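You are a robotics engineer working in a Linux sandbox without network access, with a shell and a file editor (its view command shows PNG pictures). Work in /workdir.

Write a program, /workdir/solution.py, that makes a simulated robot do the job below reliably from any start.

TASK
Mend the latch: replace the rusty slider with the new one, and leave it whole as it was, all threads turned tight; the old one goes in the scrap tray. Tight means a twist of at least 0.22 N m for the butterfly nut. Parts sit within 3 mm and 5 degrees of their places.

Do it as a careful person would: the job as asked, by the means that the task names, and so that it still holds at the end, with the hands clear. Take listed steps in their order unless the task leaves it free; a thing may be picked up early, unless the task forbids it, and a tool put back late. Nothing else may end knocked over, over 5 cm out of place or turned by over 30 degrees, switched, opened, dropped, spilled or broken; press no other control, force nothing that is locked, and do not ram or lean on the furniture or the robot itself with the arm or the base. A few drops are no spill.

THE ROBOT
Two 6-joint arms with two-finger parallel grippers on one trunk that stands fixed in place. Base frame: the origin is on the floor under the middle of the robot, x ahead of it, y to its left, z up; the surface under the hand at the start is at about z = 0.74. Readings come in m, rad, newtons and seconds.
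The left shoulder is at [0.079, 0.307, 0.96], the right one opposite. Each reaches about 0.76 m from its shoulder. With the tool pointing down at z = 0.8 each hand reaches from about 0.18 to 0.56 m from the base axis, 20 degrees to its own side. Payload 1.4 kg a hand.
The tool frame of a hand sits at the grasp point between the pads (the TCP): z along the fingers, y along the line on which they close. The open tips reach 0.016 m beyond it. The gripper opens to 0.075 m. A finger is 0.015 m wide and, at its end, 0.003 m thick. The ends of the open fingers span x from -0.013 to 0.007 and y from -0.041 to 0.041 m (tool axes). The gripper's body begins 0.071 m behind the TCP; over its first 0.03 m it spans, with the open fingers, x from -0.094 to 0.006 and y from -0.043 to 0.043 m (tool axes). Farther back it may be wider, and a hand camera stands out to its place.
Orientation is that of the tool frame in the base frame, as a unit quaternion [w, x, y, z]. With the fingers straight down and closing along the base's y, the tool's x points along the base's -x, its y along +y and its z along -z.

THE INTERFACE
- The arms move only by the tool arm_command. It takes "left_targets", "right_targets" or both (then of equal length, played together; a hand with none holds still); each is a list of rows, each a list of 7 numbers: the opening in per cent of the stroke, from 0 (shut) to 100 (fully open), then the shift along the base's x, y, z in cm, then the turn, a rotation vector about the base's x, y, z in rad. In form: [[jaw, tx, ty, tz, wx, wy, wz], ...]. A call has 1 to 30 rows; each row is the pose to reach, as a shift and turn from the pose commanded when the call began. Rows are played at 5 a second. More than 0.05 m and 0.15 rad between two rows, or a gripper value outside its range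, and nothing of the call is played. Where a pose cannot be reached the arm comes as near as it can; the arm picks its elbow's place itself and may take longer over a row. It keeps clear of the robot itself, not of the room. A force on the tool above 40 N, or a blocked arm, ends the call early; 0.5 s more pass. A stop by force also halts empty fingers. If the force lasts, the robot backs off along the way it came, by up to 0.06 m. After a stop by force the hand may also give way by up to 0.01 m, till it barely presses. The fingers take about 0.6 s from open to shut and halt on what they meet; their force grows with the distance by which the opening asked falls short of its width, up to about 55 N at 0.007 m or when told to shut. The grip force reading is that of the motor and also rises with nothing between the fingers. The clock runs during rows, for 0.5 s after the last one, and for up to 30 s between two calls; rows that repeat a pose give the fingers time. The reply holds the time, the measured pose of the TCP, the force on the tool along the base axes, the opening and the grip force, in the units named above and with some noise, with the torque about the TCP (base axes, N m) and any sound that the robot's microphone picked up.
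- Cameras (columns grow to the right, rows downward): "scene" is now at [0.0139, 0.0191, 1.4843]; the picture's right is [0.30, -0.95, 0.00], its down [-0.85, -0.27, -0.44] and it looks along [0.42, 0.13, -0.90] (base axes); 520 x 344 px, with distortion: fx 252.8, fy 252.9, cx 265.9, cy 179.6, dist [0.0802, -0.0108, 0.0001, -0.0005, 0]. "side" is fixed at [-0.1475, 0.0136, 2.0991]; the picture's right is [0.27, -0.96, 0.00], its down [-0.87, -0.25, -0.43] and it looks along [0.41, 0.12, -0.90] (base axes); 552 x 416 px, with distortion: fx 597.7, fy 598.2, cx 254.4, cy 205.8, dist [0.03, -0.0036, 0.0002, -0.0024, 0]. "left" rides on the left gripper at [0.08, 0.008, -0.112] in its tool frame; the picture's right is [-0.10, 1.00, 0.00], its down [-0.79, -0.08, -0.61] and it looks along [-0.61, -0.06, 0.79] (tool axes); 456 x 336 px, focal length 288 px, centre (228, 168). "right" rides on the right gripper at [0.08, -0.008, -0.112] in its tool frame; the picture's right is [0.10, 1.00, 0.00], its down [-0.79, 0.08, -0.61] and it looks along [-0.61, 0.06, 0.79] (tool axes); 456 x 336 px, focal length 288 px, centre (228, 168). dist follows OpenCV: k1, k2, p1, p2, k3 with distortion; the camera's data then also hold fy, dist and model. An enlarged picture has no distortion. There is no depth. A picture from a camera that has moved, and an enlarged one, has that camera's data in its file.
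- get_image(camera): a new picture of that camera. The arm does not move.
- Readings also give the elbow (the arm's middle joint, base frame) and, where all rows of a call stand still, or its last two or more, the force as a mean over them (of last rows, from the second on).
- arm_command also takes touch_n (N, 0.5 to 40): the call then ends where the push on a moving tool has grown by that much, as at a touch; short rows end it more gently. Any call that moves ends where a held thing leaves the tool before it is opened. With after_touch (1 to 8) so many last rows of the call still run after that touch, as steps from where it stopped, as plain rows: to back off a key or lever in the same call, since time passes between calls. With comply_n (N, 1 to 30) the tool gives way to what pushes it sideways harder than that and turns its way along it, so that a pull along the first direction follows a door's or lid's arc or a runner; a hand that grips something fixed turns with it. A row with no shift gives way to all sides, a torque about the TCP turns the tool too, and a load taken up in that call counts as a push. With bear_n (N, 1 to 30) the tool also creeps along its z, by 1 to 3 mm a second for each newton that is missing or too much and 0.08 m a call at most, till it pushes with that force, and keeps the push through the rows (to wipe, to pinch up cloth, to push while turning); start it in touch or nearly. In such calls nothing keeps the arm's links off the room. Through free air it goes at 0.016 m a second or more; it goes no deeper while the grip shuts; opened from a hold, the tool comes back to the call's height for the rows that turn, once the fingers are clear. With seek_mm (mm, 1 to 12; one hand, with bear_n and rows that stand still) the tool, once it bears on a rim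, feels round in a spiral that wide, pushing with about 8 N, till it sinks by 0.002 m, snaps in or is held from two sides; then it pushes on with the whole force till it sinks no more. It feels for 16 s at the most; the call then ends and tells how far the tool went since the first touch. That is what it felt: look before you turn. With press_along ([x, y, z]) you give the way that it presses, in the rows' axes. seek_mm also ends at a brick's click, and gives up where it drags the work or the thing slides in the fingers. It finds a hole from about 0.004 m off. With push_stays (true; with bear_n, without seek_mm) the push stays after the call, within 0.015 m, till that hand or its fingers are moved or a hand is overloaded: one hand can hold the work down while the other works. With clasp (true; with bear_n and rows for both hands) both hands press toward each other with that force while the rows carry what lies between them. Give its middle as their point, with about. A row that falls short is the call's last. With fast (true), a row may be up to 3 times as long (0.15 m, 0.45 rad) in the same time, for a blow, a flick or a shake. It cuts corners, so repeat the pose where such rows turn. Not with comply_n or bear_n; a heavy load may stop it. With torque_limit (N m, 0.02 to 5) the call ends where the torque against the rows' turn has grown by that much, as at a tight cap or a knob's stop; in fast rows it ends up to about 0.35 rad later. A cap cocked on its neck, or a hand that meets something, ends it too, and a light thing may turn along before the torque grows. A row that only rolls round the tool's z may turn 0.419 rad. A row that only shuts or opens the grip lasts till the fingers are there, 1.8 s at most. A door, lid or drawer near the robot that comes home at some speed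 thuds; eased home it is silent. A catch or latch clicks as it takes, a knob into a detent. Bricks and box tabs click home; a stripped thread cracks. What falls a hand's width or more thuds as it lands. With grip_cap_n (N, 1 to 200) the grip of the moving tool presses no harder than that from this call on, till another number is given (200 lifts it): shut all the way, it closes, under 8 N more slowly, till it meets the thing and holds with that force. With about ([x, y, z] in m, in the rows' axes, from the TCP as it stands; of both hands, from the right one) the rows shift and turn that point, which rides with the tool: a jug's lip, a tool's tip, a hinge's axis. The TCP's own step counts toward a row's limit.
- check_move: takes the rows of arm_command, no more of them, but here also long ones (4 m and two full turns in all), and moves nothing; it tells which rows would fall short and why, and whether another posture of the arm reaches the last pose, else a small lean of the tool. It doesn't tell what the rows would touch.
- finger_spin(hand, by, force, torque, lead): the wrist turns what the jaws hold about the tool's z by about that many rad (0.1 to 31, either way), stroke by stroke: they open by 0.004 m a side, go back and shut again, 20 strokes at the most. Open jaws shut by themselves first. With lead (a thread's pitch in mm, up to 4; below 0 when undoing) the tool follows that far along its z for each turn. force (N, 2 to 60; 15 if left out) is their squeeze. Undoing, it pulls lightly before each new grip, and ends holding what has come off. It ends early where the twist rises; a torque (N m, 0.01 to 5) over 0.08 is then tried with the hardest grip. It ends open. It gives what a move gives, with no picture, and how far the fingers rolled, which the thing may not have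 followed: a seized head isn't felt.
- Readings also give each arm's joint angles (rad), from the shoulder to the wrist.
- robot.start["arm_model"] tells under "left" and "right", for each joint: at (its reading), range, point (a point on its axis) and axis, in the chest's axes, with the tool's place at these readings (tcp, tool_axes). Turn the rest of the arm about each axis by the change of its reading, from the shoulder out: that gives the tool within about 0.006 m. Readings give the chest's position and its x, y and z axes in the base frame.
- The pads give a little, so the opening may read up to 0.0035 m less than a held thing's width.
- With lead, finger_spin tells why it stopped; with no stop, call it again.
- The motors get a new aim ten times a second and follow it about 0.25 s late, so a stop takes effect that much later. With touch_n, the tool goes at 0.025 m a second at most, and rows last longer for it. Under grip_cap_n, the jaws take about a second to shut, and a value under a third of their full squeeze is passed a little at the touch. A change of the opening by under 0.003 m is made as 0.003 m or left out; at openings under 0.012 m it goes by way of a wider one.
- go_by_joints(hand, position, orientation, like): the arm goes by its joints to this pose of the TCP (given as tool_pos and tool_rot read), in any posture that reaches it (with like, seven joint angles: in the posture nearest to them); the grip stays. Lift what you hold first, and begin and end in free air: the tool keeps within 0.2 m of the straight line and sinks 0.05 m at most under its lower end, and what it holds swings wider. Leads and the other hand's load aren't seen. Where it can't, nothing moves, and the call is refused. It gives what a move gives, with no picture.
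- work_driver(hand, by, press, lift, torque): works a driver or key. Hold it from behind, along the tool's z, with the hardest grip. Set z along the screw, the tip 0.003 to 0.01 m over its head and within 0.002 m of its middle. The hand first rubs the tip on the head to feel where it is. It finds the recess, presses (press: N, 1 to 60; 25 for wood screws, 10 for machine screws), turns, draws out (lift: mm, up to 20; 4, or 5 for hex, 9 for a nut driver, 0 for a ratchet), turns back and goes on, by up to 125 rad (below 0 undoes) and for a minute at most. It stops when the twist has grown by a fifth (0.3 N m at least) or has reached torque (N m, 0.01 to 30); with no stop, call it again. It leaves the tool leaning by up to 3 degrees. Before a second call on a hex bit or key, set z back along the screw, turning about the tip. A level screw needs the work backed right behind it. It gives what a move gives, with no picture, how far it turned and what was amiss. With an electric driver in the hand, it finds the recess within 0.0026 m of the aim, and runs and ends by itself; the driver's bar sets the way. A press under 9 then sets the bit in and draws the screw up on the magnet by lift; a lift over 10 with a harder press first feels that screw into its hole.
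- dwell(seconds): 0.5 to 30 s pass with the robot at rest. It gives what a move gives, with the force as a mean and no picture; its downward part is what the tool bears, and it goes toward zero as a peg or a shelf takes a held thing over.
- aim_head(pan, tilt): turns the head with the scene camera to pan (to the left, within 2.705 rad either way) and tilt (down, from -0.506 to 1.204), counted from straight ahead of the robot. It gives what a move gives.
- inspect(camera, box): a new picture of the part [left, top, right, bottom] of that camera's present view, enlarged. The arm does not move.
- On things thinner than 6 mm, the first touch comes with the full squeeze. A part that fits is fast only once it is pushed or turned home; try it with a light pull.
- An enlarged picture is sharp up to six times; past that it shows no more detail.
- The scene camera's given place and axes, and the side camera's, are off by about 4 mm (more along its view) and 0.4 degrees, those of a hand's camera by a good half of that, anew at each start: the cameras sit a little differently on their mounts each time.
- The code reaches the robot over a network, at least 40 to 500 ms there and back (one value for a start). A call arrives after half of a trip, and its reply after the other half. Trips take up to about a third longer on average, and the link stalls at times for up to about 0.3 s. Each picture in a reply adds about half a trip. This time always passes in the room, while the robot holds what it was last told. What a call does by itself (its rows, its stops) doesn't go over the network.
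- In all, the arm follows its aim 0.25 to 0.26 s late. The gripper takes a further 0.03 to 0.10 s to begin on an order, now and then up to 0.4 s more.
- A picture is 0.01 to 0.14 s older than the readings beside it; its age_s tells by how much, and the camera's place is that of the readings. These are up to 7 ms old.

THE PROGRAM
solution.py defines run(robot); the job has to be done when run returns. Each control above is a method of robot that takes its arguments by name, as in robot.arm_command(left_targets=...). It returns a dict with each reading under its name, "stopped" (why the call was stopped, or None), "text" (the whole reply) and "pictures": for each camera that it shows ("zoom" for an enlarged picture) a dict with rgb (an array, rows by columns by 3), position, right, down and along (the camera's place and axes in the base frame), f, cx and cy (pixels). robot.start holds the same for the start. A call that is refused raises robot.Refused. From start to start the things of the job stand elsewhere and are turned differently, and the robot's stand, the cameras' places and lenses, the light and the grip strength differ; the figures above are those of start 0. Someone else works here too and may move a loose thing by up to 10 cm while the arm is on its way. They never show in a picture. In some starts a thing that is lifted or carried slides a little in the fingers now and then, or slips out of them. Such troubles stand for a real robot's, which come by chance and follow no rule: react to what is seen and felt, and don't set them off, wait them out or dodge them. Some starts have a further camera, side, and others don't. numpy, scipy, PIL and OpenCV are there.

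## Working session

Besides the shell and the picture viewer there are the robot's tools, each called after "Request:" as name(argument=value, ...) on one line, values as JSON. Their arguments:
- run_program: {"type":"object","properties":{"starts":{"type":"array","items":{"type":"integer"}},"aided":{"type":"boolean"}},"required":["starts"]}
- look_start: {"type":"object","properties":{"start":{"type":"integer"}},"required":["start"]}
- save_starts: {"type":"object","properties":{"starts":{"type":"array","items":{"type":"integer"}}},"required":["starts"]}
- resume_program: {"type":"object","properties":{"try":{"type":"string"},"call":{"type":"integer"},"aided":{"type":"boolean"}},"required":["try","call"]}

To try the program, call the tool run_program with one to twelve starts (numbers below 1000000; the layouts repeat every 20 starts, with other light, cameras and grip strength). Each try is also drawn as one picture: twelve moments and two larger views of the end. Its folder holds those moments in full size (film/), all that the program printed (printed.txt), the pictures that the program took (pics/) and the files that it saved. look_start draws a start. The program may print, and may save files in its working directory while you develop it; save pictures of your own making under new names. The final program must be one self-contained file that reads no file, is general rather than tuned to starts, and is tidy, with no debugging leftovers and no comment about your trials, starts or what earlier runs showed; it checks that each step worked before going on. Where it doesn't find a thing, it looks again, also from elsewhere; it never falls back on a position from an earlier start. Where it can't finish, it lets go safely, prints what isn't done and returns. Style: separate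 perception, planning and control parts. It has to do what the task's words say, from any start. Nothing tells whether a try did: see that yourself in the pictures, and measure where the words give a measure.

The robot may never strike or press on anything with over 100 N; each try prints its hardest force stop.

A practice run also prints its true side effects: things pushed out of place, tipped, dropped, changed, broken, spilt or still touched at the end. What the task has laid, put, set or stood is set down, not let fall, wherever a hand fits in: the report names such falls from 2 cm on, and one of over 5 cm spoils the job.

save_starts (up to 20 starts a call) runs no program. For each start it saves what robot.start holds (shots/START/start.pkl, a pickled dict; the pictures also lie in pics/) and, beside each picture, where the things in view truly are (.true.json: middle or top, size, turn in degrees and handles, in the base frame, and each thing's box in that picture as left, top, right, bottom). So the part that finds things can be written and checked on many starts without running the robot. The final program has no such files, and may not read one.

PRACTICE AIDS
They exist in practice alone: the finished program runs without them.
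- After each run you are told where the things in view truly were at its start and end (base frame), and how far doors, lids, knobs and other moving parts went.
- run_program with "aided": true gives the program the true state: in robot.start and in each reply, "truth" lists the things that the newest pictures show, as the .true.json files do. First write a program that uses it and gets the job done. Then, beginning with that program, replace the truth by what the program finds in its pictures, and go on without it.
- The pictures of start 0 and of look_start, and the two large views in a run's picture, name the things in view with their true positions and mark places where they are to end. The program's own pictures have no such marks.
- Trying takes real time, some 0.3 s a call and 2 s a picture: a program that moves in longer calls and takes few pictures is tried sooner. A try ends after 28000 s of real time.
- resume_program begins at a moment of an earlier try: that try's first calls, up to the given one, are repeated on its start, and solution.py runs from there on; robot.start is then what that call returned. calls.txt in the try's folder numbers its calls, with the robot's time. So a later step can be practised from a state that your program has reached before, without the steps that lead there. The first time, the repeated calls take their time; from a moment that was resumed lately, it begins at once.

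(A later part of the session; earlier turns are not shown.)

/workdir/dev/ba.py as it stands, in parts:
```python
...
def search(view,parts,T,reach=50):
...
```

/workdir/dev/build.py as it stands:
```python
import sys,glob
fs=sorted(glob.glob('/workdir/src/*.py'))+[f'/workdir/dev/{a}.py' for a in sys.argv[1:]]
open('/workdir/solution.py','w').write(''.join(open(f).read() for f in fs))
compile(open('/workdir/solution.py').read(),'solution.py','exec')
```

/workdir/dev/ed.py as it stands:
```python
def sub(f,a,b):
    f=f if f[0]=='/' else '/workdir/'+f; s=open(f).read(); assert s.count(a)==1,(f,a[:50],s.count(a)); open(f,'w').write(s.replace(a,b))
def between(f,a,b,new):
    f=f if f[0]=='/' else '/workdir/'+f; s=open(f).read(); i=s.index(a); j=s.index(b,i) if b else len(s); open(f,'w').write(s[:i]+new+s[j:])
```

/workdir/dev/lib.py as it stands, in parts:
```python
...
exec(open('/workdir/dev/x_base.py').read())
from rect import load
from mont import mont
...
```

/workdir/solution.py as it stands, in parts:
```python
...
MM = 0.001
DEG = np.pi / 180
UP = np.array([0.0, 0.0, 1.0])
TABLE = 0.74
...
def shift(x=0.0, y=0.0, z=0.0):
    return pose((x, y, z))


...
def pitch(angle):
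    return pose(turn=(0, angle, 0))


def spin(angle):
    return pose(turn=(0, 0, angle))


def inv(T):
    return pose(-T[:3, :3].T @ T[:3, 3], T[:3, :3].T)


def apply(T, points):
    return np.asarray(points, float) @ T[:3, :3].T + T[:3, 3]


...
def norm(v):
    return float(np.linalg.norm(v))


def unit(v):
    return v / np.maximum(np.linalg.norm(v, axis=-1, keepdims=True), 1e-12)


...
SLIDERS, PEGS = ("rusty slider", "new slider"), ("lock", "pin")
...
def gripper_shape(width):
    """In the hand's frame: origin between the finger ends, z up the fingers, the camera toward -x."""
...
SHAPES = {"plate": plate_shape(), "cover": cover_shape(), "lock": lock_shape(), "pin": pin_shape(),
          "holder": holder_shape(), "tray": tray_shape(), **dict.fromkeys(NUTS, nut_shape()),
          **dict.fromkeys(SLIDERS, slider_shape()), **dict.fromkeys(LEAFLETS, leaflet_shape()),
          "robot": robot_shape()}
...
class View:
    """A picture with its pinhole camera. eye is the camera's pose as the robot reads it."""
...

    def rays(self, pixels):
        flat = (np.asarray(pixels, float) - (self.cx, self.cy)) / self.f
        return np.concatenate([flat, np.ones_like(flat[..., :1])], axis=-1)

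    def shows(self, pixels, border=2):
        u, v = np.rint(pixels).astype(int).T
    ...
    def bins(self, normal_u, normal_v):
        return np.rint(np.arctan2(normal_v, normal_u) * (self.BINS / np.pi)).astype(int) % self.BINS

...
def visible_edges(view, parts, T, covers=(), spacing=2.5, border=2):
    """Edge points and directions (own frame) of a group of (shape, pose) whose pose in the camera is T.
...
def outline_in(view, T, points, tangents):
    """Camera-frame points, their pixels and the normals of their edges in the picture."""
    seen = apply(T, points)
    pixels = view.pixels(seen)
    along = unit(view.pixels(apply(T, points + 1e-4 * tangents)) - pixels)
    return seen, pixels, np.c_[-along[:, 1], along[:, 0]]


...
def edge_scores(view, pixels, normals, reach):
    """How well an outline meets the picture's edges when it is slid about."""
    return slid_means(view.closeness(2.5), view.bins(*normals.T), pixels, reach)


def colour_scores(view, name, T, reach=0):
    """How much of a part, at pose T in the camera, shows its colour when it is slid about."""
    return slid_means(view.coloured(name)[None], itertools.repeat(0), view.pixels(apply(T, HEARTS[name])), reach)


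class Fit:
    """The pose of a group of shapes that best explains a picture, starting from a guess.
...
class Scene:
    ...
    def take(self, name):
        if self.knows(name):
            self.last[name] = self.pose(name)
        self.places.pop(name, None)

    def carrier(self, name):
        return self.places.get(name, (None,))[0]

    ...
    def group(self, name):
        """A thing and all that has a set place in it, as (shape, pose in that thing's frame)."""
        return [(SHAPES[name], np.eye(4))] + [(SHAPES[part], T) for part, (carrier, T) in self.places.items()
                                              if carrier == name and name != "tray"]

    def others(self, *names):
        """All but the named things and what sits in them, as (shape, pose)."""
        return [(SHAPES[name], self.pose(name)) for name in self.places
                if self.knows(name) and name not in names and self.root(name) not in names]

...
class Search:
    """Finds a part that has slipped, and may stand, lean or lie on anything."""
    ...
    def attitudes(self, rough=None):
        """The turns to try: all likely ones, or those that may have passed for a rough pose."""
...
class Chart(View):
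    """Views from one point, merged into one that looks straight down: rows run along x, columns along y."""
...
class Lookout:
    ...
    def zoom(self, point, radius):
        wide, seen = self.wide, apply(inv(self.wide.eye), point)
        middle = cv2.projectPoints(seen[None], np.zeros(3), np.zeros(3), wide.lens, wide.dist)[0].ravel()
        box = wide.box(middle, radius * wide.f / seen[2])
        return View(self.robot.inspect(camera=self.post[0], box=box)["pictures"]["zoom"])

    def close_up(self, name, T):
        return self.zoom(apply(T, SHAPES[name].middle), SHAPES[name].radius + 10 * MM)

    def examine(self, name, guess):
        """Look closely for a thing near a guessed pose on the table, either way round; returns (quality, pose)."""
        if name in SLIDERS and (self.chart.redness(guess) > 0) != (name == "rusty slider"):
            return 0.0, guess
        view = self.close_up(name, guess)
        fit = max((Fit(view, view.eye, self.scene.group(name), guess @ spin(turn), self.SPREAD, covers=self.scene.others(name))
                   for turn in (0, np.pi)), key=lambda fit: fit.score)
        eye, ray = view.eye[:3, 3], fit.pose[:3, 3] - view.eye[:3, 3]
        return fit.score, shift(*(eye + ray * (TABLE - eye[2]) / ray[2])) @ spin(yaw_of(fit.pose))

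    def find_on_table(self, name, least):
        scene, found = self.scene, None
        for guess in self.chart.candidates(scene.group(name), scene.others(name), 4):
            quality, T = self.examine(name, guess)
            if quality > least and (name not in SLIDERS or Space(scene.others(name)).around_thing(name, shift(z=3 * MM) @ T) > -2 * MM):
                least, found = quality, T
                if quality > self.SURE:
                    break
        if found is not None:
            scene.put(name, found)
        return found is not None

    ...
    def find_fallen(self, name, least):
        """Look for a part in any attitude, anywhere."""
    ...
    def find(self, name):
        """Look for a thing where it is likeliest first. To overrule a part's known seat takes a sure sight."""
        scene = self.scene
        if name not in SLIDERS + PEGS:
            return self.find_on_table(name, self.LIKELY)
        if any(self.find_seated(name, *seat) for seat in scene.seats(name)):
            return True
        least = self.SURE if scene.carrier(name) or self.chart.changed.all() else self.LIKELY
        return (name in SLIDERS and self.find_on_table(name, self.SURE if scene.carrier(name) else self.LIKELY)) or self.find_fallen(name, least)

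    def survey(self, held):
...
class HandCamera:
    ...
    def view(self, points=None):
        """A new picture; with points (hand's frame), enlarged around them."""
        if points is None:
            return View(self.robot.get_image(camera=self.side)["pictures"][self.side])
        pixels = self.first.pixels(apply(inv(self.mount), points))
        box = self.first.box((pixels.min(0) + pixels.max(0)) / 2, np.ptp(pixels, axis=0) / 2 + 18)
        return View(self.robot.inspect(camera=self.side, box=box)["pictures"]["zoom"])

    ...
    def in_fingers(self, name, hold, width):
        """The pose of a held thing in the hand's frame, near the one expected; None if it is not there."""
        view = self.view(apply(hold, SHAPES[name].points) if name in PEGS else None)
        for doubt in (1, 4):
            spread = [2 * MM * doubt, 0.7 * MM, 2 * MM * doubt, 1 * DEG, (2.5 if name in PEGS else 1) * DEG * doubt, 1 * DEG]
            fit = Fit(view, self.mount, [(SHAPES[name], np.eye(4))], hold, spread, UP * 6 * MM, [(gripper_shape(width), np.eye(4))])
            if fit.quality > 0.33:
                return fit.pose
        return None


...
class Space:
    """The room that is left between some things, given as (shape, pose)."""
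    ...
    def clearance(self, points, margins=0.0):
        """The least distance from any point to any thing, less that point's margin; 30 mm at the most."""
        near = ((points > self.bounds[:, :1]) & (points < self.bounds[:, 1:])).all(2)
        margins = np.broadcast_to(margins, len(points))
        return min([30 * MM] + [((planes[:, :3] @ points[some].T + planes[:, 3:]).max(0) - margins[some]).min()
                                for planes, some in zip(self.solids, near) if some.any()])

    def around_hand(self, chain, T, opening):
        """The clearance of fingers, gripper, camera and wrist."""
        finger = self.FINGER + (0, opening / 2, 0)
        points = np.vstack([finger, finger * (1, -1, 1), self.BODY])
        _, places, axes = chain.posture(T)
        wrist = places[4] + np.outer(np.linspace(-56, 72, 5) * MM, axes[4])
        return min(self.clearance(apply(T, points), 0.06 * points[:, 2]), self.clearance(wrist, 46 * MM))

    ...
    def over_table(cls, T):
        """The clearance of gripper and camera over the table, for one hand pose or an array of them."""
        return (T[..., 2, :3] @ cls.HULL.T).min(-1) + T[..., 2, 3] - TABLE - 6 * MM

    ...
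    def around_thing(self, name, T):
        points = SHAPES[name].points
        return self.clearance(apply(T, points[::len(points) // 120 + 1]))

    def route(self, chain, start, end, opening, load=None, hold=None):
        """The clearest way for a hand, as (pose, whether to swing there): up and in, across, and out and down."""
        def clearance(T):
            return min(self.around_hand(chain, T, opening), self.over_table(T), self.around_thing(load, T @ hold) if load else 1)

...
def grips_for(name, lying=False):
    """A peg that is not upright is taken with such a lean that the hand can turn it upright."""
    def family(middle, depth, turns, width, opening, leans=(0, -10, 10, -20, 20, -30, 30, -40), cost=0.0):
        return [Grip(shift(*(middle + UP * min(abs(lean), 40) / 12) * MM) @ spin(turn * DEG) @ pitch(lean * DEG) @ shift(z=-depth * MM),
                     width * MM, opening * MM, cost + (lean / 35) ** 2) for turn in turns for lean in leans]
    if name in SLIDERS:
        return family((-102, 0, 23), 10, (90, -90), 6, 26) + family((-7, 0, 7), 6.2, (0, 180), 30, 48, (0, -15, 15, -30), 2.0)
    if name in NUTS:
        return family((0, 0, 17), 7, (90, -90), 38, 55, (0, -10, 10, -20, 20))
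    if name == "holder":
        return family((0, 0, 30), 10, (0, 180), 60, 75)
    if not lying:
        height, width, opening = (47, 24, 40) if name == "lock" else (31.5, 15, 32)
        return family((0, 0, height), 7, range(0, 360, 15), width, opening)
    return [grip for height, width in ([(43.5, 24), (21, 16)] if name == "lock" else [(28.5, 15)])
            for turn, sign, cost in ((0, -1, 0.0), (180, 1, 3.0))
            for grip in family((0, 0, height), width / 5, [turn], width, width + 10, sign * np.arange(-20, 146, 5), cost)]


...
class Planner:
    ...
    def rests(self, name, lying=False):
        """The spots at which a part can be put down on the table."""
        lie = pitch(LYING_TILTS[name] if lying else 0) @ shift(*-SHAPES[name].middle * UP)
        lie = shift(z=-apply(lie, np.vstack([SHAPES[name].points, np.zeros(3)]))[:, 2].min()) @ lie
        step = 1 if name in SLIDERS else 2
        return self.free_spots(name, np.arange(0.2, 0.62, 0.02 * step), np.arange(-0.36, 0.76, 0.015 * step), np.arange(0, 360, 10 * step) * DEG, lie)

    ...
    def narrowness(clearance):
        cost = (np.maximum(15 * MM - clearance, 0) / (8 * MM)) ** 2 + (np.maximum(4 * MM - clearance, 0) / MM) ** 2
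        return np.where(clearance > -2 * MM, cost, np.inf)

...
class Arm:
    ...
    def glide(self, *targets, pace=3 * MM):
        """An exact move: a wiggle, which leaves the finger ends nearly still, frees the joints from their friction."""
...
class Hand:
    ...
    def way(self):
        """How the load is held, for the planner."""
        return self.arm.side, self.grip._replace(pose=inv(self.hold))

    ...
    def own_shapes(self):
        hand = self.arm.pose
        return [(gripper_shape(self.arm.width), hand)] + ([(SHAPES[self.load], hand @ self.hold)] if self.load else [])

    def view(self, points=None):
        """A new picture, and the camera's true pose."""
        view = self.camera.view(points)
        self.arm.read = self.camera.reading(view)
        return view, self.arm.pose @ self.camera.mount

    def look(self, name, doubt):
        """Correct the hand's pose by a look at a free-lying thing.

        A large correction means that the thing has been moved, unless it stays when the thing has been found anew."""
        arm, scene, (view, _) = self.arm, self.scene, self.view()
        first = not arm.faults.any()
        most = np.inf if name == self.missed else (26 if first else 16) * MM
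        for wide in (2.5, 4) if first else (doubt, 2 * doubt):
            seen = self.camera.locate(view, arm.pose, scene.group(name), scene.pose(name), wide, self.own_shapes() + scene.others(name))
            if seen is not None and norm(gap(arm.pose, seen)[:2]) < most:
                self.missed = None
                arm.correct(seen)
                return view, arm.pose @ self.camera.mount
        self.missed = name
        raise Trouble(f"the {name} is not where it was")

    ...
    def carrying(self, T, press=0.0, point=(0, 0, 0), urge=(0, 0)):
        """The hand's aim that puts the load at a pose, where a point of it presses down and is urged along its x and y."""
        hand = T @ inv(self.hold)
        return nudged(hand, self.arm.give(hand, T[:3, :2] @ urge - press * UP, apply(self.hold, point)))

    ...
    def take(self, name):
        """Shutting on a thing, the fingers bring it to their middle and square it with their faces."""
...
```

```bash
cd /workdir; cat src/t_job.py
```

```text
# ======================================================================================
# Control 3: the job
# ======================================================================================

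class Job:
    """With lock and pin out, a slider runs free under the cover, so the cover stays on."""

    TRIES = 6

    def __init__(self, robot):
        self.scene = Scene()
        self.lookout = Lookout(robot, self.scene)
        self.hands = {side: Hand(robot, side, self.scene) for side in ("left", "right")}
        self.planner = Planner(self.scene, {side: hand.arm.chain for side, hand in self.hands.items()})
        self.right = set()  # what has been felt or seen to be right
        self.holder_shift = np.zeros(3)  # how far the holder has been moved aside

    def open_steps(self):
        """What is still to do, in its order, as (words, method, arguments)."""
        def step(wanted, words, method, *arguments):
            return [(words, method, arguments)] if wanted else []

        def misplaced(peg):
            return carrier(peg) != "holder" and (swapping or not carrier(peg))
        right, carrier = self.right, self.scene.carrier
        swapping = "new slider" not in right
        return (step(swapping and "room" not in right, "making room for the sliders", self.make_room)
                + step(misplaced("lock"), "standing the lock in the holder", self.put_into, "holder", "lock")
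                + step(misplaced("pin"), "standing the pin in the holder", self.put_into, "holder", "pin")
                + step(carrier("rusty slider") != "tray", "scrapping the rusty slider", self.put_into, "tray", "rusty slider")
                + step(swapping, "fitting the new slider", self.fit_slider)
                + step("pin" not in right, "fitting the pin", self.fit_peg, "pin")
                + step(NUTS[0] not in right, "tightening the first nut", self.tighten, NUTS[0])
                + step(NUTS[1] not in right, "tightening the second nut", self.tighten, NUTS[1])
                + step("lock" not in right, "fitting the lock", self.fit_peg, "lock")
                + step(norm(self.holder_shift) > 32 * MM, "putting the holder back", self.restore_holder)
                + step("all" not in right, "the last look", self.check))

    def run(self):
        failures, sure = Counter(), False
        while self.open_steps() and max(failures.values(), default=0) < self.TRIES:
            words = self.open_steps()[0][0]
            try:
                if not sure:
                    self.survey()
                words, method, arguments = self.open_steps()[0]
                method(*arguments)
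                sure = True
            except Trouble as trouble:
                print(f"Trouble in {words}: {trouble}.")
                self.planner.shun_last_choice()
                failures[words] += 1
                sure = False
        if self.open_steps():
            self.give_up()
        else:
            print("The latch is mended.")

    def give_up(self):
        for action in (self.free_hands, self.empty_hands, self.free_hands) * 2:
            try:
                action()
            except Trouble as trouble:
                print(f"Trouble in letting go: {trouble}.")
        print(f"Not done: {', '.join(words for words, _, _ in self.open_steps())}.")

    def hand(self, side):
        """The hand that is to work next; the other one gets out of its way."""
        for other in self.hands.keys() - {side}:
            self.hands[other].park()
        return self.hands[side]

    def free_hands(self):
        for hand in self.hands.values():
            if not hand.parked:
                hand.break_off()
                hand.park()
                hand.forget_looks()

    def empty_hands(self, keep=None):
        """Put down on the table whatever else the hands hold."""
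        for hand in self.hands.values():
            if hand.load not in (None, keep):
                self.move(hand.load, *self.planner.next_move(hand.load, [], hand.way))

    def survey(self):
        self.free_hands()
        missing = set(self.lookout.survey([hand.load for hand in self.hands.values()])) - set(LEAFLETS)
        self.right -= {"room"} | {part for part in ("new slider", *PEGS) if not self.scene.at_home(part)}
        if missing:
            raise Trouble(f"the {' and the '.join(sorted(missing))} cannot be found")

    def move(self, name, side, grip, spot):
        """Take a thing from where it is to a spot."""
        hand, source = self.hand(side), self.scene.carrier(name)
        self.right.discard(name)
        if not hand.load:
            hand.reach_round(name, grip)
            if name in SLIDERS and source == "plate":
                hand.shove(name, 8 * MM - SLIDE)
            hand.take(name)
            if name == "holder":
                return hand.drag(spot)
            if name in PEGS and source:
                hand.draw_peg(source)
            elif source == "plate":
                hand.draw_slider(self.scene.pose("plate") @ SEATS[name])
            else:
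                hand.rise()
        end = self.planner.poses(name, spot)[0]
        if name in PEGS and spot.carrier:
            hand.insert_peg(spot, end)
            if spot.carrier == "plate":
                hand.push_home(end)
            else:
                hand.leave(spot)
            hand.look_at_part(name)
        elif spot.carrier == "plate":
            hand.enter_slider(end)
        else:
            hand.set_down(spot, end)

    def bring(self, name, goals):
        """Take a thing to one of the goals, by way of the table where one grip does not serve."""
        self.empty_hands(keep=name)
        for _ in range(6):
            held = next((hand.way for hand in self.hands.values() if hand.load), None)
            side, grip, spot = self.planner.next_move(name, goals, held)
            self.move(name, side, grip, spot)
            if any(spot is goal for goal in goals):
                return
        raise Trouble(f"the {name} gets no nearer to its place")

    def put_into(self, carrier, name):
        self.bring(name, self.planner.goals(name, carrier))

    def move_holder(self, goals):
        before = self.scene.pose("holder")
        self.bring("holder", goals)
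        self.holder_shift += gap(before, self.scene.pose("holder"))[:3]

    def make_room(self):
        goals = self.planner.holder_goals()
        if goals:
            self.move_holder(goals)
        self.right.add("room")

    def restore_holder(self):
        self.move_holder([Spot(None, shift(*-self.holder_shift) @ self.scene.pose("holder"))])

    def work_on(self, name):
        self.empty_hands()
        side, grip = self.planner.choose_grip(name)
        return self.hand(side), grip

    def fit_slider(self):
        name = "new slider"
        if self.scene.carrier(name) != "plate":
            self.put_into("plate", name)
        hand, grip = self.work_on(name)
        hand.reach_round(name, grip)
        hand.shove(name, -2 * MM)
        hand.take(name)
        hand.seat_slider(self.scene.pose("plate") @ SEATS[name])
        self.right.add(name)

    def fit_peg(self, name):
        self.put_into("plate", name)
        self.right.add(name)

    def tighten(self, nut):
        for _ in range(12):
            hand, grip = self.work_on(nut)
            if hand.turn_nut(nut, grip):
                return self.right.add(nut)
        raise Trouble(f"the {nut} does not get tight")

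    def check(self):
        self.survey()
        if len(self.open_steps()) > 1:
            raise Trouble("a part is not in its place")
        self.right.add("all")


def run(robot):
    Job(robot).run()
```

```bash
cd /workdir; awk 'length>120 {print FILENAME":"FNR": "$0}' src/*.py; python3 -c "import black" 2>&1; python3 -c "import yapf" 2>&1
```

```text
src/d_fit.py:27:         self.hue = cv2.GaussianBlur(np.dstack([np.log((r + 4) / (g + 4)), 0.7 * np.log((g + 4) / (b + 4))]), (0, 0), 0.7)
src/e_scene.py:59:             seats += [(carrier, places[name] @ shift(z=z)) for z in (0, 12 * MM) for carrier, places in (("plate", SEATS), ("holder", HOLES))]
src/e_scene.py:93:         ray, points = unit(apply(T, self.shape.middle) - eye[:3, 3]), apply(T, np.vstack([self.shape.points, np.zeros(3)]))
src/e_scene.py:109:             _, pixels, normals = outline_in(view, inv(eye) @ T, *visible_edges(view, [(self.shape, np.eye(4))], inv(eye) @ T, spacing=4.0))
src/e_scene.py:110:             scores = edge_scores(view, pixels, normals, reach) * np.minimum(1, 1.5 * colour_scores(view, self.name, inv(eye) @ T, reach))
src/e_scene.py:111:             for v, u in np.argwhere((scores >= cv2.dilate(scores, np.ones((21, 21)))) & (scores > max(0.25, 0.6 * scores.max()))):
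src/e_scene.py:117:         fits = [Fit(view, eye, [(self.shape, np.eye(4))], T, spread, apply(T, self.shape.middle), covers) for T in guesses]
src/e_scene.py:174:         now, then = (np.log(cv2.GaussianBlur(chart.rgb.astype(np.float32), (0, 0), 1) + 20) for chart in (self, earlier))
src/e_scene.py:194:             met[int(abs(tangents[i, 1]) < 0.7)].append(maps.take((self.bins(-dx, dy) * self.height + rows) * self.width + columns))
src/e_scene.py:250:         fit = max((Fit(view, view.eye, self.scene.group(name), guess @ spin(turn), self.SPREAD, covers=self.scene.others(name))
src/e_scene.py:259:             if quality > least and (name not in SLIDERS or Space(scene.others(name)).around_thing(name, shift(z=3 * MM) @ T) > -2 * MM):
src/e_scene.py:270:         eye = T @ inv(Fit(view, view.eye, scene.group(carrier), T, self.SPREAD, covers=scene.others(carrier)).pose) @ view.eye
src/e_scene.py:272:         seen = fit.score > self.LIKELY and (name in PEGS or colour_scores(view, name, inv(eye) @ T @ fit.pose).item() > 0.4)
src/e_scene.py:287:                 guesses = search.guesses(view, view.eye, search.attitudes(guess), apply(guess, search.shape.middle), 18 * MM)
src/e_scene.py:307:         return (name in SLIDERS and self.find_on_table(name, self.SURE if scene.carrier(name) else self.LIKELY)) or self.find_fallen(name, least)
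src/e_scene.py:318:             self.chart = Chart([self.wide] + [self.zoom((x, y, TABLE), 0.2) for x in (0.58, 0.32) for y in (-0.18, 0.58, 0.2)])
src/f_handcam.py:46:             spread = [2 * MM * doubt, 0.7 * MM, 2 * MM * doubt, 1 * DEG, (2.5 if name in PEGS else 1) * DEG * doubt, 1 * DEG]
src/f_handcam.py:47:             fit = Fit(view, self.mount, [(SHAPES[name], np.eye(4))], hold, spread, UP * 6 * MM, [(gripper_shape(width), np.eye(4))])
src/m_chain.py:42:         bend = np.arccos(np.clip((abs(span) ** 2 - self.upper ** 2 - self.fore ** 2) / (2 * self.upper * self.fore), -1, 1))
src/n_space.py:14:         points += itertools.product(*(np.linspace(a, b, int((b - a) / spacing) + 2) for a, b in ((x0, x1), (y0, y1))), [z])
src/n_space.py:23:     BODY = np.vstack([lattice((68, -7, 94, -48, 48), (100, -7, 94, -62, 62), (130, 9, 79, -35, 35), (160, 9, 79, -35, 35)),
src/n_space.py:63:             return min(self.around_hand(chain, T, opening), self.over_table(T), self.around_thing(load, T @ hold) if load else 1)
src/n_space.py:71:         for level, radius, swing in sorted(itertools.product((0, 0.1, 0.125, 0.16, 0.21), (0.6, 0.44, 0.38, 0.32, 0.26), (False, True)),
src/n_space.py:81:                 worst = min(worst, clearance(T) - min(18 * MM, *(gap_there + 0.3 * norm(T[:3, 3] - at) for at, gap_there in ends)))
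src/o_plan.py:15:         return [Grip(shift(*(middle + UP * min(abs(lean), 40) / 12) * MM) @ spin(turn * DEG) @ pitch(lean * DEG) @ shift(z=-depth * MM),
src/o_plan.py:18:         return family((-102, 0, 23), 10, (90, -90), 6, 26) + family((-7, 0, 7), 6.2, (0, 180), 30, 48, (0, -15, 15, -30), 2.0)
src/o_plan.py:28:             for grip in family((0, 0, height), width / 5, [turn], width, width + 10, sign * np.arange(-20, 146, 5), cost)]
src/o_plan.py:53:         self.chosen, self.shunned = [], []  # the last choice, and those that led to trouble, as (thing, side, grip's pose)
src/o_plan.py:61:             return grip.cost + sum(max(0, 1 - norm(gap(grip.pose, T)[3:]) / 0.5) for *whose, T in self.shunned if whose == [name, side])
src/o_plan.py:77:         return [Spot(None, pose((x[i, 0], y[i, 0], TABLE), (0, 0, yaw[i, 0])) @ lie, max(0, 1.6 - margin[i] / (20 * MM)))
src/o_plan.py:85:         return self.free_spots(name, np.arange(0.2, 0.62, 0.02 * step), np.arange(-0.36, 0.76, 0.015 * step), np.arange(0, 360, 10 * step) * DEG, lie)
src/o_plan.py:96:         return np.where(room > 0.09 + 6 * spare, (np.maximum(0.32 - room, 0) / 0.14) ** 2, np.inf) + self.narrowness(height)
src/o_plan.py:99:         """How narrowly hand and thing pass the other things at a spot. Round a fallen part the fingers may brush them."""
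src/o_plan.py:128:         lying = name in PEGS and (tilt_of(held[1].pose) > 45 * DEG if held else tilt_of(self.scene.pose(name)) > 12 * DEG)
src/o_plan.py:131:         groups = [goals[:1] if held else [Spot(*self.scene.places[name])], goals, self.rests(name, lying) if lying or name in SLIDERS else []]
src/o_plan.py:173:             return [Spot(carrier, shift(0, y * MM, 4 * MM) @ spin((way + turn) * DEG) @ shift(5 * MM), abs(y) / 20 + abs(turn) / 10)
src/o_plan.py:178:         return [Spot(carrier, place @ spin(turn * DEG), 20.0 * (carrier == "plate" and turn > 0)) for turn in range(0, 360, 15)]
src/o_plan.py:185:         swept = np.vstack([apply(T, np.vstack([fingers, SHAPES[name].points])) for T in self.poses(name, Spot("plate", SEATS[name]))])
src/r_arm.py:99:         self.play([nudged(command, wiggle * size * (-1) ** i) for i, (command, size) in enumerate(zip(commands, sizes))])
src/s_hand.py:48:             seen = self.camera.locate(view, arm.pose, scene.group(name), scene.pose(name), wide, self.own_shapes() + scene.others(name))
src/s_hand.py:70:         quality, T = Search(self.scene, name).fit(*self.view(around if name in PEGS else None), guesses, spread, self.own_shapes())
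src/s_hand.py:104:         legs = Space(self.scene.others()).route(arm.chain, arm.pose, target, max(arm.jaw, arm.width if self.load else 0), self.load, self.hold)
src/s_hand.py:123:         """The hand's aim that puts the load at a pose, where a point of it presses down and is urged along its x and y."""
src/s_hand.py:268:             spiral = [shift(r * np.cos(r / (0.16 * MM)), r * np.sin(r / (0.16 * MM)), -0.5 * MM) for r in np.arange(inner, outer, 0.1 * MM)]
src/s_hand.py:269:             pressing = [self.carrying(step @ shift(z=rim) @ T, press) for step in (*spiral, shift(z=-0.5 * MM), shift(z=-5 * MM))]
src/s_hand.py:334:         self.arm.glide(self.carrying(seat @ shift(end), press, (max(0, -end - 50 * MM) * 0.8, 0, 0), (urge, 0)), pace=4 * MM)
src/s_hand.py:349:         """Lower the held slider between the rails with one edge first, urge that edge against its rail, and lay it flat."""
src/s_hand.py:356:         arm.glide(self.carrying(canted(side, 6, 2.5), 1.5, nose), self.carrying(canted(side, 0, 2), 1.5, nose, (0, -side * urge)),
src/t_job.py:32:                 + step(carrier("rusty slider") != "tray", "scrapping the rusty slider", self.put_into, "tray", "rusty slider")
Traceback (most recent call last):
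  File "<string>", line 1, in <module>
    import black
ModuleNotFoundError: No module named 'black'
Traceback (most recent call last):
  File "<string>", line 1, in <module>
    import yapf
ModuleNotFoundError: No module named 'yapf'
```

```bash
cd /workdir; cp solution.py /tmp/before.py; cat > dev/t.py <<'EOF'
from ed import *
def S(f,a,b): sub('src/'+f+'.py',a,b)
f='d_fit'
S(f,'''        self.hue = cv2.GaussianBlur(np.dstack([np.log((r + 4) / (g + 4)), 0.7 * np.log((g + 4) / (b + 4))]), (0, 0), 0.7)
''','''        redness, yellowness = np.log((r + 4) / (g + 4)), 0.7 * np.log((g + 4) / (b + 4))
        self.hue = cv2.GaussianBlur(np.dstack([redness, yellowness]), (0, 0), 0.7)
''')
S(f,'''    def rays(self, pixels):
        flat = (np.asarray(pixels, float) - (self.cx, self.cy)) / self.f
        return np.concatenate([flat, np.ones_like(flat[..., :1])], axis=-1)

''','')
sub('dev/lib.py',"from rect import load","""def _rays(self,pixels):
    flat=(np.asarray(pixels,float)-(self.cx,self.cy))/self.f
    return np.concatenate([flat,np.ones_like(flat[...,:1])],axis=-1)
View.rays=_rays
from rect import load""")
f='e_scene'
S(f,'''for z in (0, 12 * MM) for carrier, places''','''for z in (0, 12 * MM)
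                      for carrier, places''')
S(f,'''        ray, points = unit(apply(T, self.shape.middle) - eye[:3, 3]), apply(T, np.vstack([self.shape.points, np.zeros(3)]))
''','''        ray = unit(apply(T, self.shape.middle) - eye[:3, 3])
        points = apply(T, np.vstack([self.shape.points, np.zeros(3)]))
''')
S(f,'''            _, pixels, normals = outline_in(view, inv(eye) @ T, *visible_edges(view, [(self.shape, np.eye(4))], inv(eye) @ T, spacing=4.0))
            scores = edge_scores(view, pixels, normals, reach) * np.minimum(1, 1.5 * colour_scores(view, self.name, inv(eye) @ T, reach))
            for v, u in np.argwhere((scores >= cv2.dilate(scores, np.ones((21, 21)))) & (scores > max(0.25, 0.6 * scores.max()))):
''','''            seen = inv(eye) @ T
            edges = visible_edges(view, [(self.shape, np.eye(4))], seen, spacing=4.0)
            _, pixels, normals = outline_in(view, seen, *edges)
            coloured = np.minimum(1, 1.5 * colour_scores(view, self.name, seen, reach))
            scores = edge_scores(view, pixels, normals, reach) * coloured
            peaks = scores >= cv2.dilate(scores, np.ones((21, 21)))
            for v, u in np.argwhere(peaks & (scores > max(0.25, 0.6 * scores.max()))):
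''')
S(f,'''apply(T, self.shape.middle), covers) for T in guesses]''','''apply(T, self.shape.middle), covers)
                for T in guesses]''')
S(f,'''(0, 0), 1) + 20) for chart in''','''(0, 0), 1) + 20)
                     for chart in''')
S(f,'''            met[int(abs(tangents[i, 1]) < 0.7)].append(maps.take((self.bins(-dx, dy) * self.height + rows) * self.width + columns))
''','''            cells = (self.bins(-dx, dy) * self.height + rows) * self.width + columns
            met[int(abs(tangents[i, 1]) < 0.7)].append(maps.take(cells))
''')
S(f,'''        view = self.close_up(name, guess)
        fit = max((Fit(view, view.eye, self.scene.group(name), guess @ spin(turn), self.SPREAD, covers=self.scene.others(name))
''','''        view, parts, covers = self.close_up(name, guess), self.scene.group(name), self.scene.others(name)
        fit = max((Fit(view, view.eye, parts, guess @ spin(turn), self.SPREAD, covers=covers)
''')
S(f,'''        scene, found = self.scene, None
''','''        scene, space, found = self.scene, Space(self.scene.others(name)), None
''')
S(f,'''Space(scene.others(name)).around_thing(name, shift(z=3''','''space.around_thing(name, shift(z=3''')
S(f,'''        eye = T @ inv(Fit(view, view.eye, scene.group(carrier), T, self.SPREAD, covers=scene.others(carrier)).pose) @ view.eye
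''','''        sighted = Fit(view, view.eye, scene.group(carrier), T, self.SPREAD, covers=scene.others(carrier)).pose
        eye = T @ inv(sighted) @ view.eye
''')
S(f,'''        seen = fit.score > self.LIKELY and (name in PEGS or colour_scores(view, name, inv(eye) @ T @ fit.pose).item() > 0.4)
''','''        right_one = name in PEGS or colour_scores(view, name, inv(eye) @ T @ fit.pose).item() > 0.4
        seen = right_one and fit.score > self.LIKELY
''')
S(f,'''                view = self.close_up(name, guess)
                guesses = search.guesses(view, view.eye, search.attitudes(guess), apply(guess, search.shape.middle), 18 * MM)
''','''                view, middle = self.close_up(name, guess), apply(guess, search.shape.middle)
                guesses = search.guesses(view, view.eye, search.attitudes(guess), middle, 18 * MM)
''')
S(f,'''        least = self.SURE if scene.carrier(name) or self.chart.changed.all() else self.LIKELY
        return (name in SLIDERS and self.find_on_table(name, self.SURE if scene.carrier(name) else self.LIKELY)) or self.find_fallen(name, least)
''','''        least = self.SURE if scene.carrier(name) else self.LIKELY
        if name in SLIDERS and self.find_on_table(name, least):
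            return True
        return self.find_fallen(name, self.SURE if self.chart.changed.all() else least)
''')
S(f,'''            self.chart = Chart([self.wide] + [self.zoom((x, y, TABLE), 0.2) for x in (0.58, 0.32) for y in (-0.18, 0.58, 0.2)])
''','''            tiles = [self.zoom((x, y, TABLE), 0.2) for x in (0.58, 0.32) for y in (-0.18, 0.58, 0.2)]
            self.chart = Chart([self.wide] + tiles)
''')
f='f_handcam'
S(f,'''        for doubt in (1, 4):
            spread = [2 * MM * doubt, 0.7 * MM, 2 * MM * doubt, 1 * DEG, (2.5 if name in PEGS else 1) * DEG * doubt, 1 * DEG]
            fit = Fit(view, self.mount, [(SHAPES[name], np.eye(4))], hold, spread, UP * 6 * MM, [(gripper_shape(width), np.eye(4))])
''','''        fingers, swing = [(gripper_shape(width), np.eye(4))], (2.5 if name in PEGS else 1) * DEG
        for doubt in (1, 4):
            spread = [2 * MM * doubt, 0.7 * MM, 2 * MM * doubt, 1 * DEG, swing * doubt, 1 * DEG]
            fit = Fit(view, self.mount, [(SHAPES[name], np.eye(4))], hold, spread, UP * 6 * MM, fingers)
''')
S('m_chain','''        bend = np.arccos(np.clip((abs(span) ** 2 - self.upper ** 2 - self.fore ** 2) / (2 * self.upper * self.fore), -1, 1))
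''','''        stretch = (abs(span) ** 2 - self.upper ** 2 - self.fore ** 2) / (2 * self.upper * self.fore)
        bend = np.arccos(np.clip(stretch, -1, 1))
''')
f='n_space'
S(f,'''        points += itertools.product(*(np.linspace(a, b, int((b - a) / spacing) + 2) for a, b in ((x0, x1), (y0, y1))), [z])
''','''        xs, ys = (np.linspace(a, b, int((b - a) / spacing) + 2) for a, b in ((x0, x1), (y0, y1)))
        points += itertools.product(xs, ys, [z])
''')
S(f,'''(100, -7, 94, -62, 62), (130,''','''(100, -7, 94, -62, 62),
                              (130,''')
S(f,'''            return min(self.around_hand(chain, T, opening), self.over_table(T), self.around_thing(load, T @ hold) if load else 1)
''','''            return min(self.around_hand(chain, T, opening), self.over_table(T),
                       self.around_thing(load, T @ hold) if load else 1)
''')
S(f,'''        for level, radius, swing in sorted(itertools.product((0, 0.1, 0.125, 0.16, 0.21), (0.6, 0.44, 0.38, 0.32, 0.26), (False, True)),
                                           key=lambda way: way[0] - way[1]):
''','''        ways = itertools.product((0, 0.1, 0.125, 0.16, 0.21), (0.6, 0.44, 0.38, 0.32, 0.26), (False, True))
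        for level, radius, swing in sorted(ways, key=lambda way: way[0] - way[1]):
''')
S(f,'''                worst = min(worst, clearance(T) - min(18 * MM, *(gap_there + 0.3 * norm(T[:3, 3] - at) for at, gap_there in ends)))
''','''                wanted = min(18 * MM, *(gap_there + 0.3 * norm(T[:3, 3] - at) for at, gap_there in ends))
                worst = min(worst, clearance(T) - wanted)
''')
f='o_plan'
S(f,'''@ spin(turn * DEG) @ pitch(lean * DEG) @ shift(z=-depth * MM),
''','''
                     @ spin(turn * DEG) @ pitch(lean * DEG) @ shift(z=-depth * MM),
''')
S(f,'/ 12) * MM) \n','/ 12) * MM)\n')
S(f,'''        return family((-102, 0, 23), 10, (90, -90), 6, 26) + family((-7, 0, 7), 6.2, (0, 180), 30, 48, (0, -15, 15, -30), 2.0)
''','''        by_the_tab = family((-102, 0, 23), 10, (90, -90), 6, 26)
        return by_the_tab + family((-7, 0, 7), 6.2, (0, 180), 30, 48, (0, -15, 15, -30), 2.0)
''')
S(f,'''    return [grip for height, width in''','''    leans = np.arange(-20, 146, 5)
    return [grip for height, width in''')
S(f,'sign * np.arange(-20, 146, 5), cost','sign * leans, cost')
S(f,'''        self.chosen, self.shunned = [], []  # the last choice, and those that led to trouble, as (thing, side, grip's pose)
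''','''        self.chosen = []  # the last choice, as (thing, side, grip's pose)
        self.shunned = []  # the choices that led to trouble
''')
S(f,'''/ 0.5) for *whose, T in''','''/ 0.5)
                                   for *whose, T in''')
S(f,'''(0, 0, yaw[i, 0])) @ lie, max(0, 1.6 - margin[i] / (20 * MM)))
                for i in''','''(0, 0, yaw[i, 0])) @ lie,
                     max(0, 1.6 - margin[i] / (20 * MM))) for i in''')
S(f,'''0.015 * step), np.arange(0, 360''','''0.015 * step),
                               np.arange(0, 360''')
S(f,'''        return np.where(room > 0.09 + 6 * spare, (np.maximum(0.32 - room, 0) / 0.14) ** 2, np.inf) + self.narrowness(height)
''','''        stretch = np.where(room > 0.09 + 6 * spare, (np.maximum(0.32 - room, 0) / 0.14) ** 2, np.inf)
        return stretch + self.narrowness(height)
''')
S(f,'''How narrowly hand and thing pass the other things at a spot. Round a fallen part the fingers may brush them.''','''How narrowly hand and thing pass other things at a spot. Round a fallen part, fingers may brush them.''')
S(f,'''45 * DEG if held else tilt_of''','''45 * DEG if held
                                  else tilt_of''')
S(f,'''goals, self.rests(name, lying) if lying or''','''goals,
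                  self.rests(name, lying) if lying or''')
S(f,'''@ shift(5 * MM), abs(y) / 20''','''@ shift(5 * MM),
                         abs(y) / 20''')
S(f,'''turn > 0)) for turn in''','''turn > 0))
                for turn in''')
S(f,'''SHAPES[name].points])) for T in self.poses''','''SHAPES[name].points]))
                           for T in self.poses''')
S('r_arm','''(-1) ** i) for i, (command''','''(-1) ** i)
                   for i, (command''')
f='s_hand'
S(f,'''        for wide in (2.5, 4) if''','''        covers = self.own_shapes() + scene.others(name)
        for wide in (2.5, 4) if''')
S(f,'''wide, self.own_shapes() + scene.others(name))''','wide, covers)')
S(f,'''        quality, T = Search(self.scene, name).fit(*self.view(around if name in PEGS else None), guesses, spread, self.own_shapes())
''','''        view, eye = self.view(around if name in PEGS else None)
        quality, T = Search(self.scene, name).fit(view, eye, guesses, spread, self.own_shapes())
''')
S(f,'''        legs = Space(self.scene.others()).route(arm.chain, arm.pose, target, max(arm.jaw, arm.width if self.load else 0), self.load, self.hold)
''','''        opening = max(arm.jaw, arm.width if self.load else 0)
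        legs = Space(self.scene.others()).route(arm.chain, arm.pose, target, opening, self.load, self.hold)
''')
S(f,'''The hand's aim that puts the load at a pose, where a point of it presses down and is urged along its x and y.''','''The hand's aim that puts the load at a pose, with a point of it pressing down and urged along its x, y.''')
S(f,'''-0.5 * MM) for r in np.arange''','''-0.5 * MM)
                      for r in np.arange''')
S(f,'''@ T, press) for step in (*spiral''','''@ T, press)
                        for step in (*spiral''')
S(f,'''        self.arm.glide(self.carrying(seat @ shift(end), press, (max(0, -end - 50 * MM) * 0.8, 0, 0), (urge, 0)), pace=4 * MM)
''','''        over_plate = (max(0, -end - 50 * MM) * 0.8, 0, 0)
        self.arm.glide(self.carrying(seat @ shift(end), press, over_plate, (urge, 0)), pace=4 * MM)
''')
S(f,'''Lower the held slider between the rails with one edge first, urge that edge against its rail, and lay it flat.''','''Lower the held slider between the rails, one edge first, urge that against its rail, and lay it flat.''')
S(f,'''2.5), 1.5, nose), self.carrying(canted''','''2.5), 1.5, nose),
                  self.carrying(canted''')
S('t_job','''"scrapping the rusty slider", self.put_into''','''"scrapping the rusty slider",
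                       self.put_into''')
EOF
cd dev && python3 t.py && cd .. && python3 dev/build.py && awk 'length>120' solution.py | wc -l
cat > /tmp/astdiff.py <<'EOF'
import ast,difflib
a,b=(ast.unparse(ast.parse(open(f).read())).splitlines() for f in('/tmp/before.py','/workdir/solution.py'))
print(sum(l[0] in '+-' for l in difflib.unified_diff(a,b,n=0)))
EOF
python3 /tmp/astdiff.py; python3 -m pyflakes solution.py 2>&1 | head
cd dev; (python3 mock.py 13 5 14 &  python3 srch.py p 34 37 & wait) 2>&1 | tail -20
```

```text
0
99
python3.13: No module named pyflakes
13 hol:lw60/0/-20> loc:lw24/0/10>holder pin:lw15/0/0>holder rus:lw6/90/-40>tray new:lw6/-90/0> new:lw6/90/0>plate pin:lw15/0/0>plate loc:lw24/0/10>plate The latch is mended.
    177 moves 633s cpu 12s
5 hol:lw60/0/0> loc:lw24/0/0>holder 34 pin  61 28 30 [ 5 10  0] 118/119 lw15/0/-120 c14 lw15/180/55 c30 7+2s
pin:lw15/0/0>holder rus:lw6/90/0> rus:lw6/90/-40>tray new:lw6/90/10>plate pin:lw15/0/0>plate loc:lw24/0/0>plate hol:lw60/0/0> The latch is mended.
    188 moves 655s cpu 7s
14 hol:lw60/0/0> loc:lw24/0/0>holder pin:lw15/15/0>holder rus:lw6/90/10>tray new:lw30/0/0> new:lw6/90/0>plate pin:lw15/15/0>plate loc:lw24/0/0>plate hol:lw60/0/0> The latch is mended.
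    188 moves 655s cpu 8s
37 rus  59 15 19 41 16 [ -2 -12   0] 5/7 lw6/90/0 c22 lw6/-90/0 c15 21+1s
```

```bash
cd /workdir; rm -rf old/src_033; cp -r src old/src_033; md5sum solution.py; grep -n "open(\|pickle\|truth" solution.py
```

```text
60647c4b6ab1c7c8bdc66e3f0e267da9  solution.py
```

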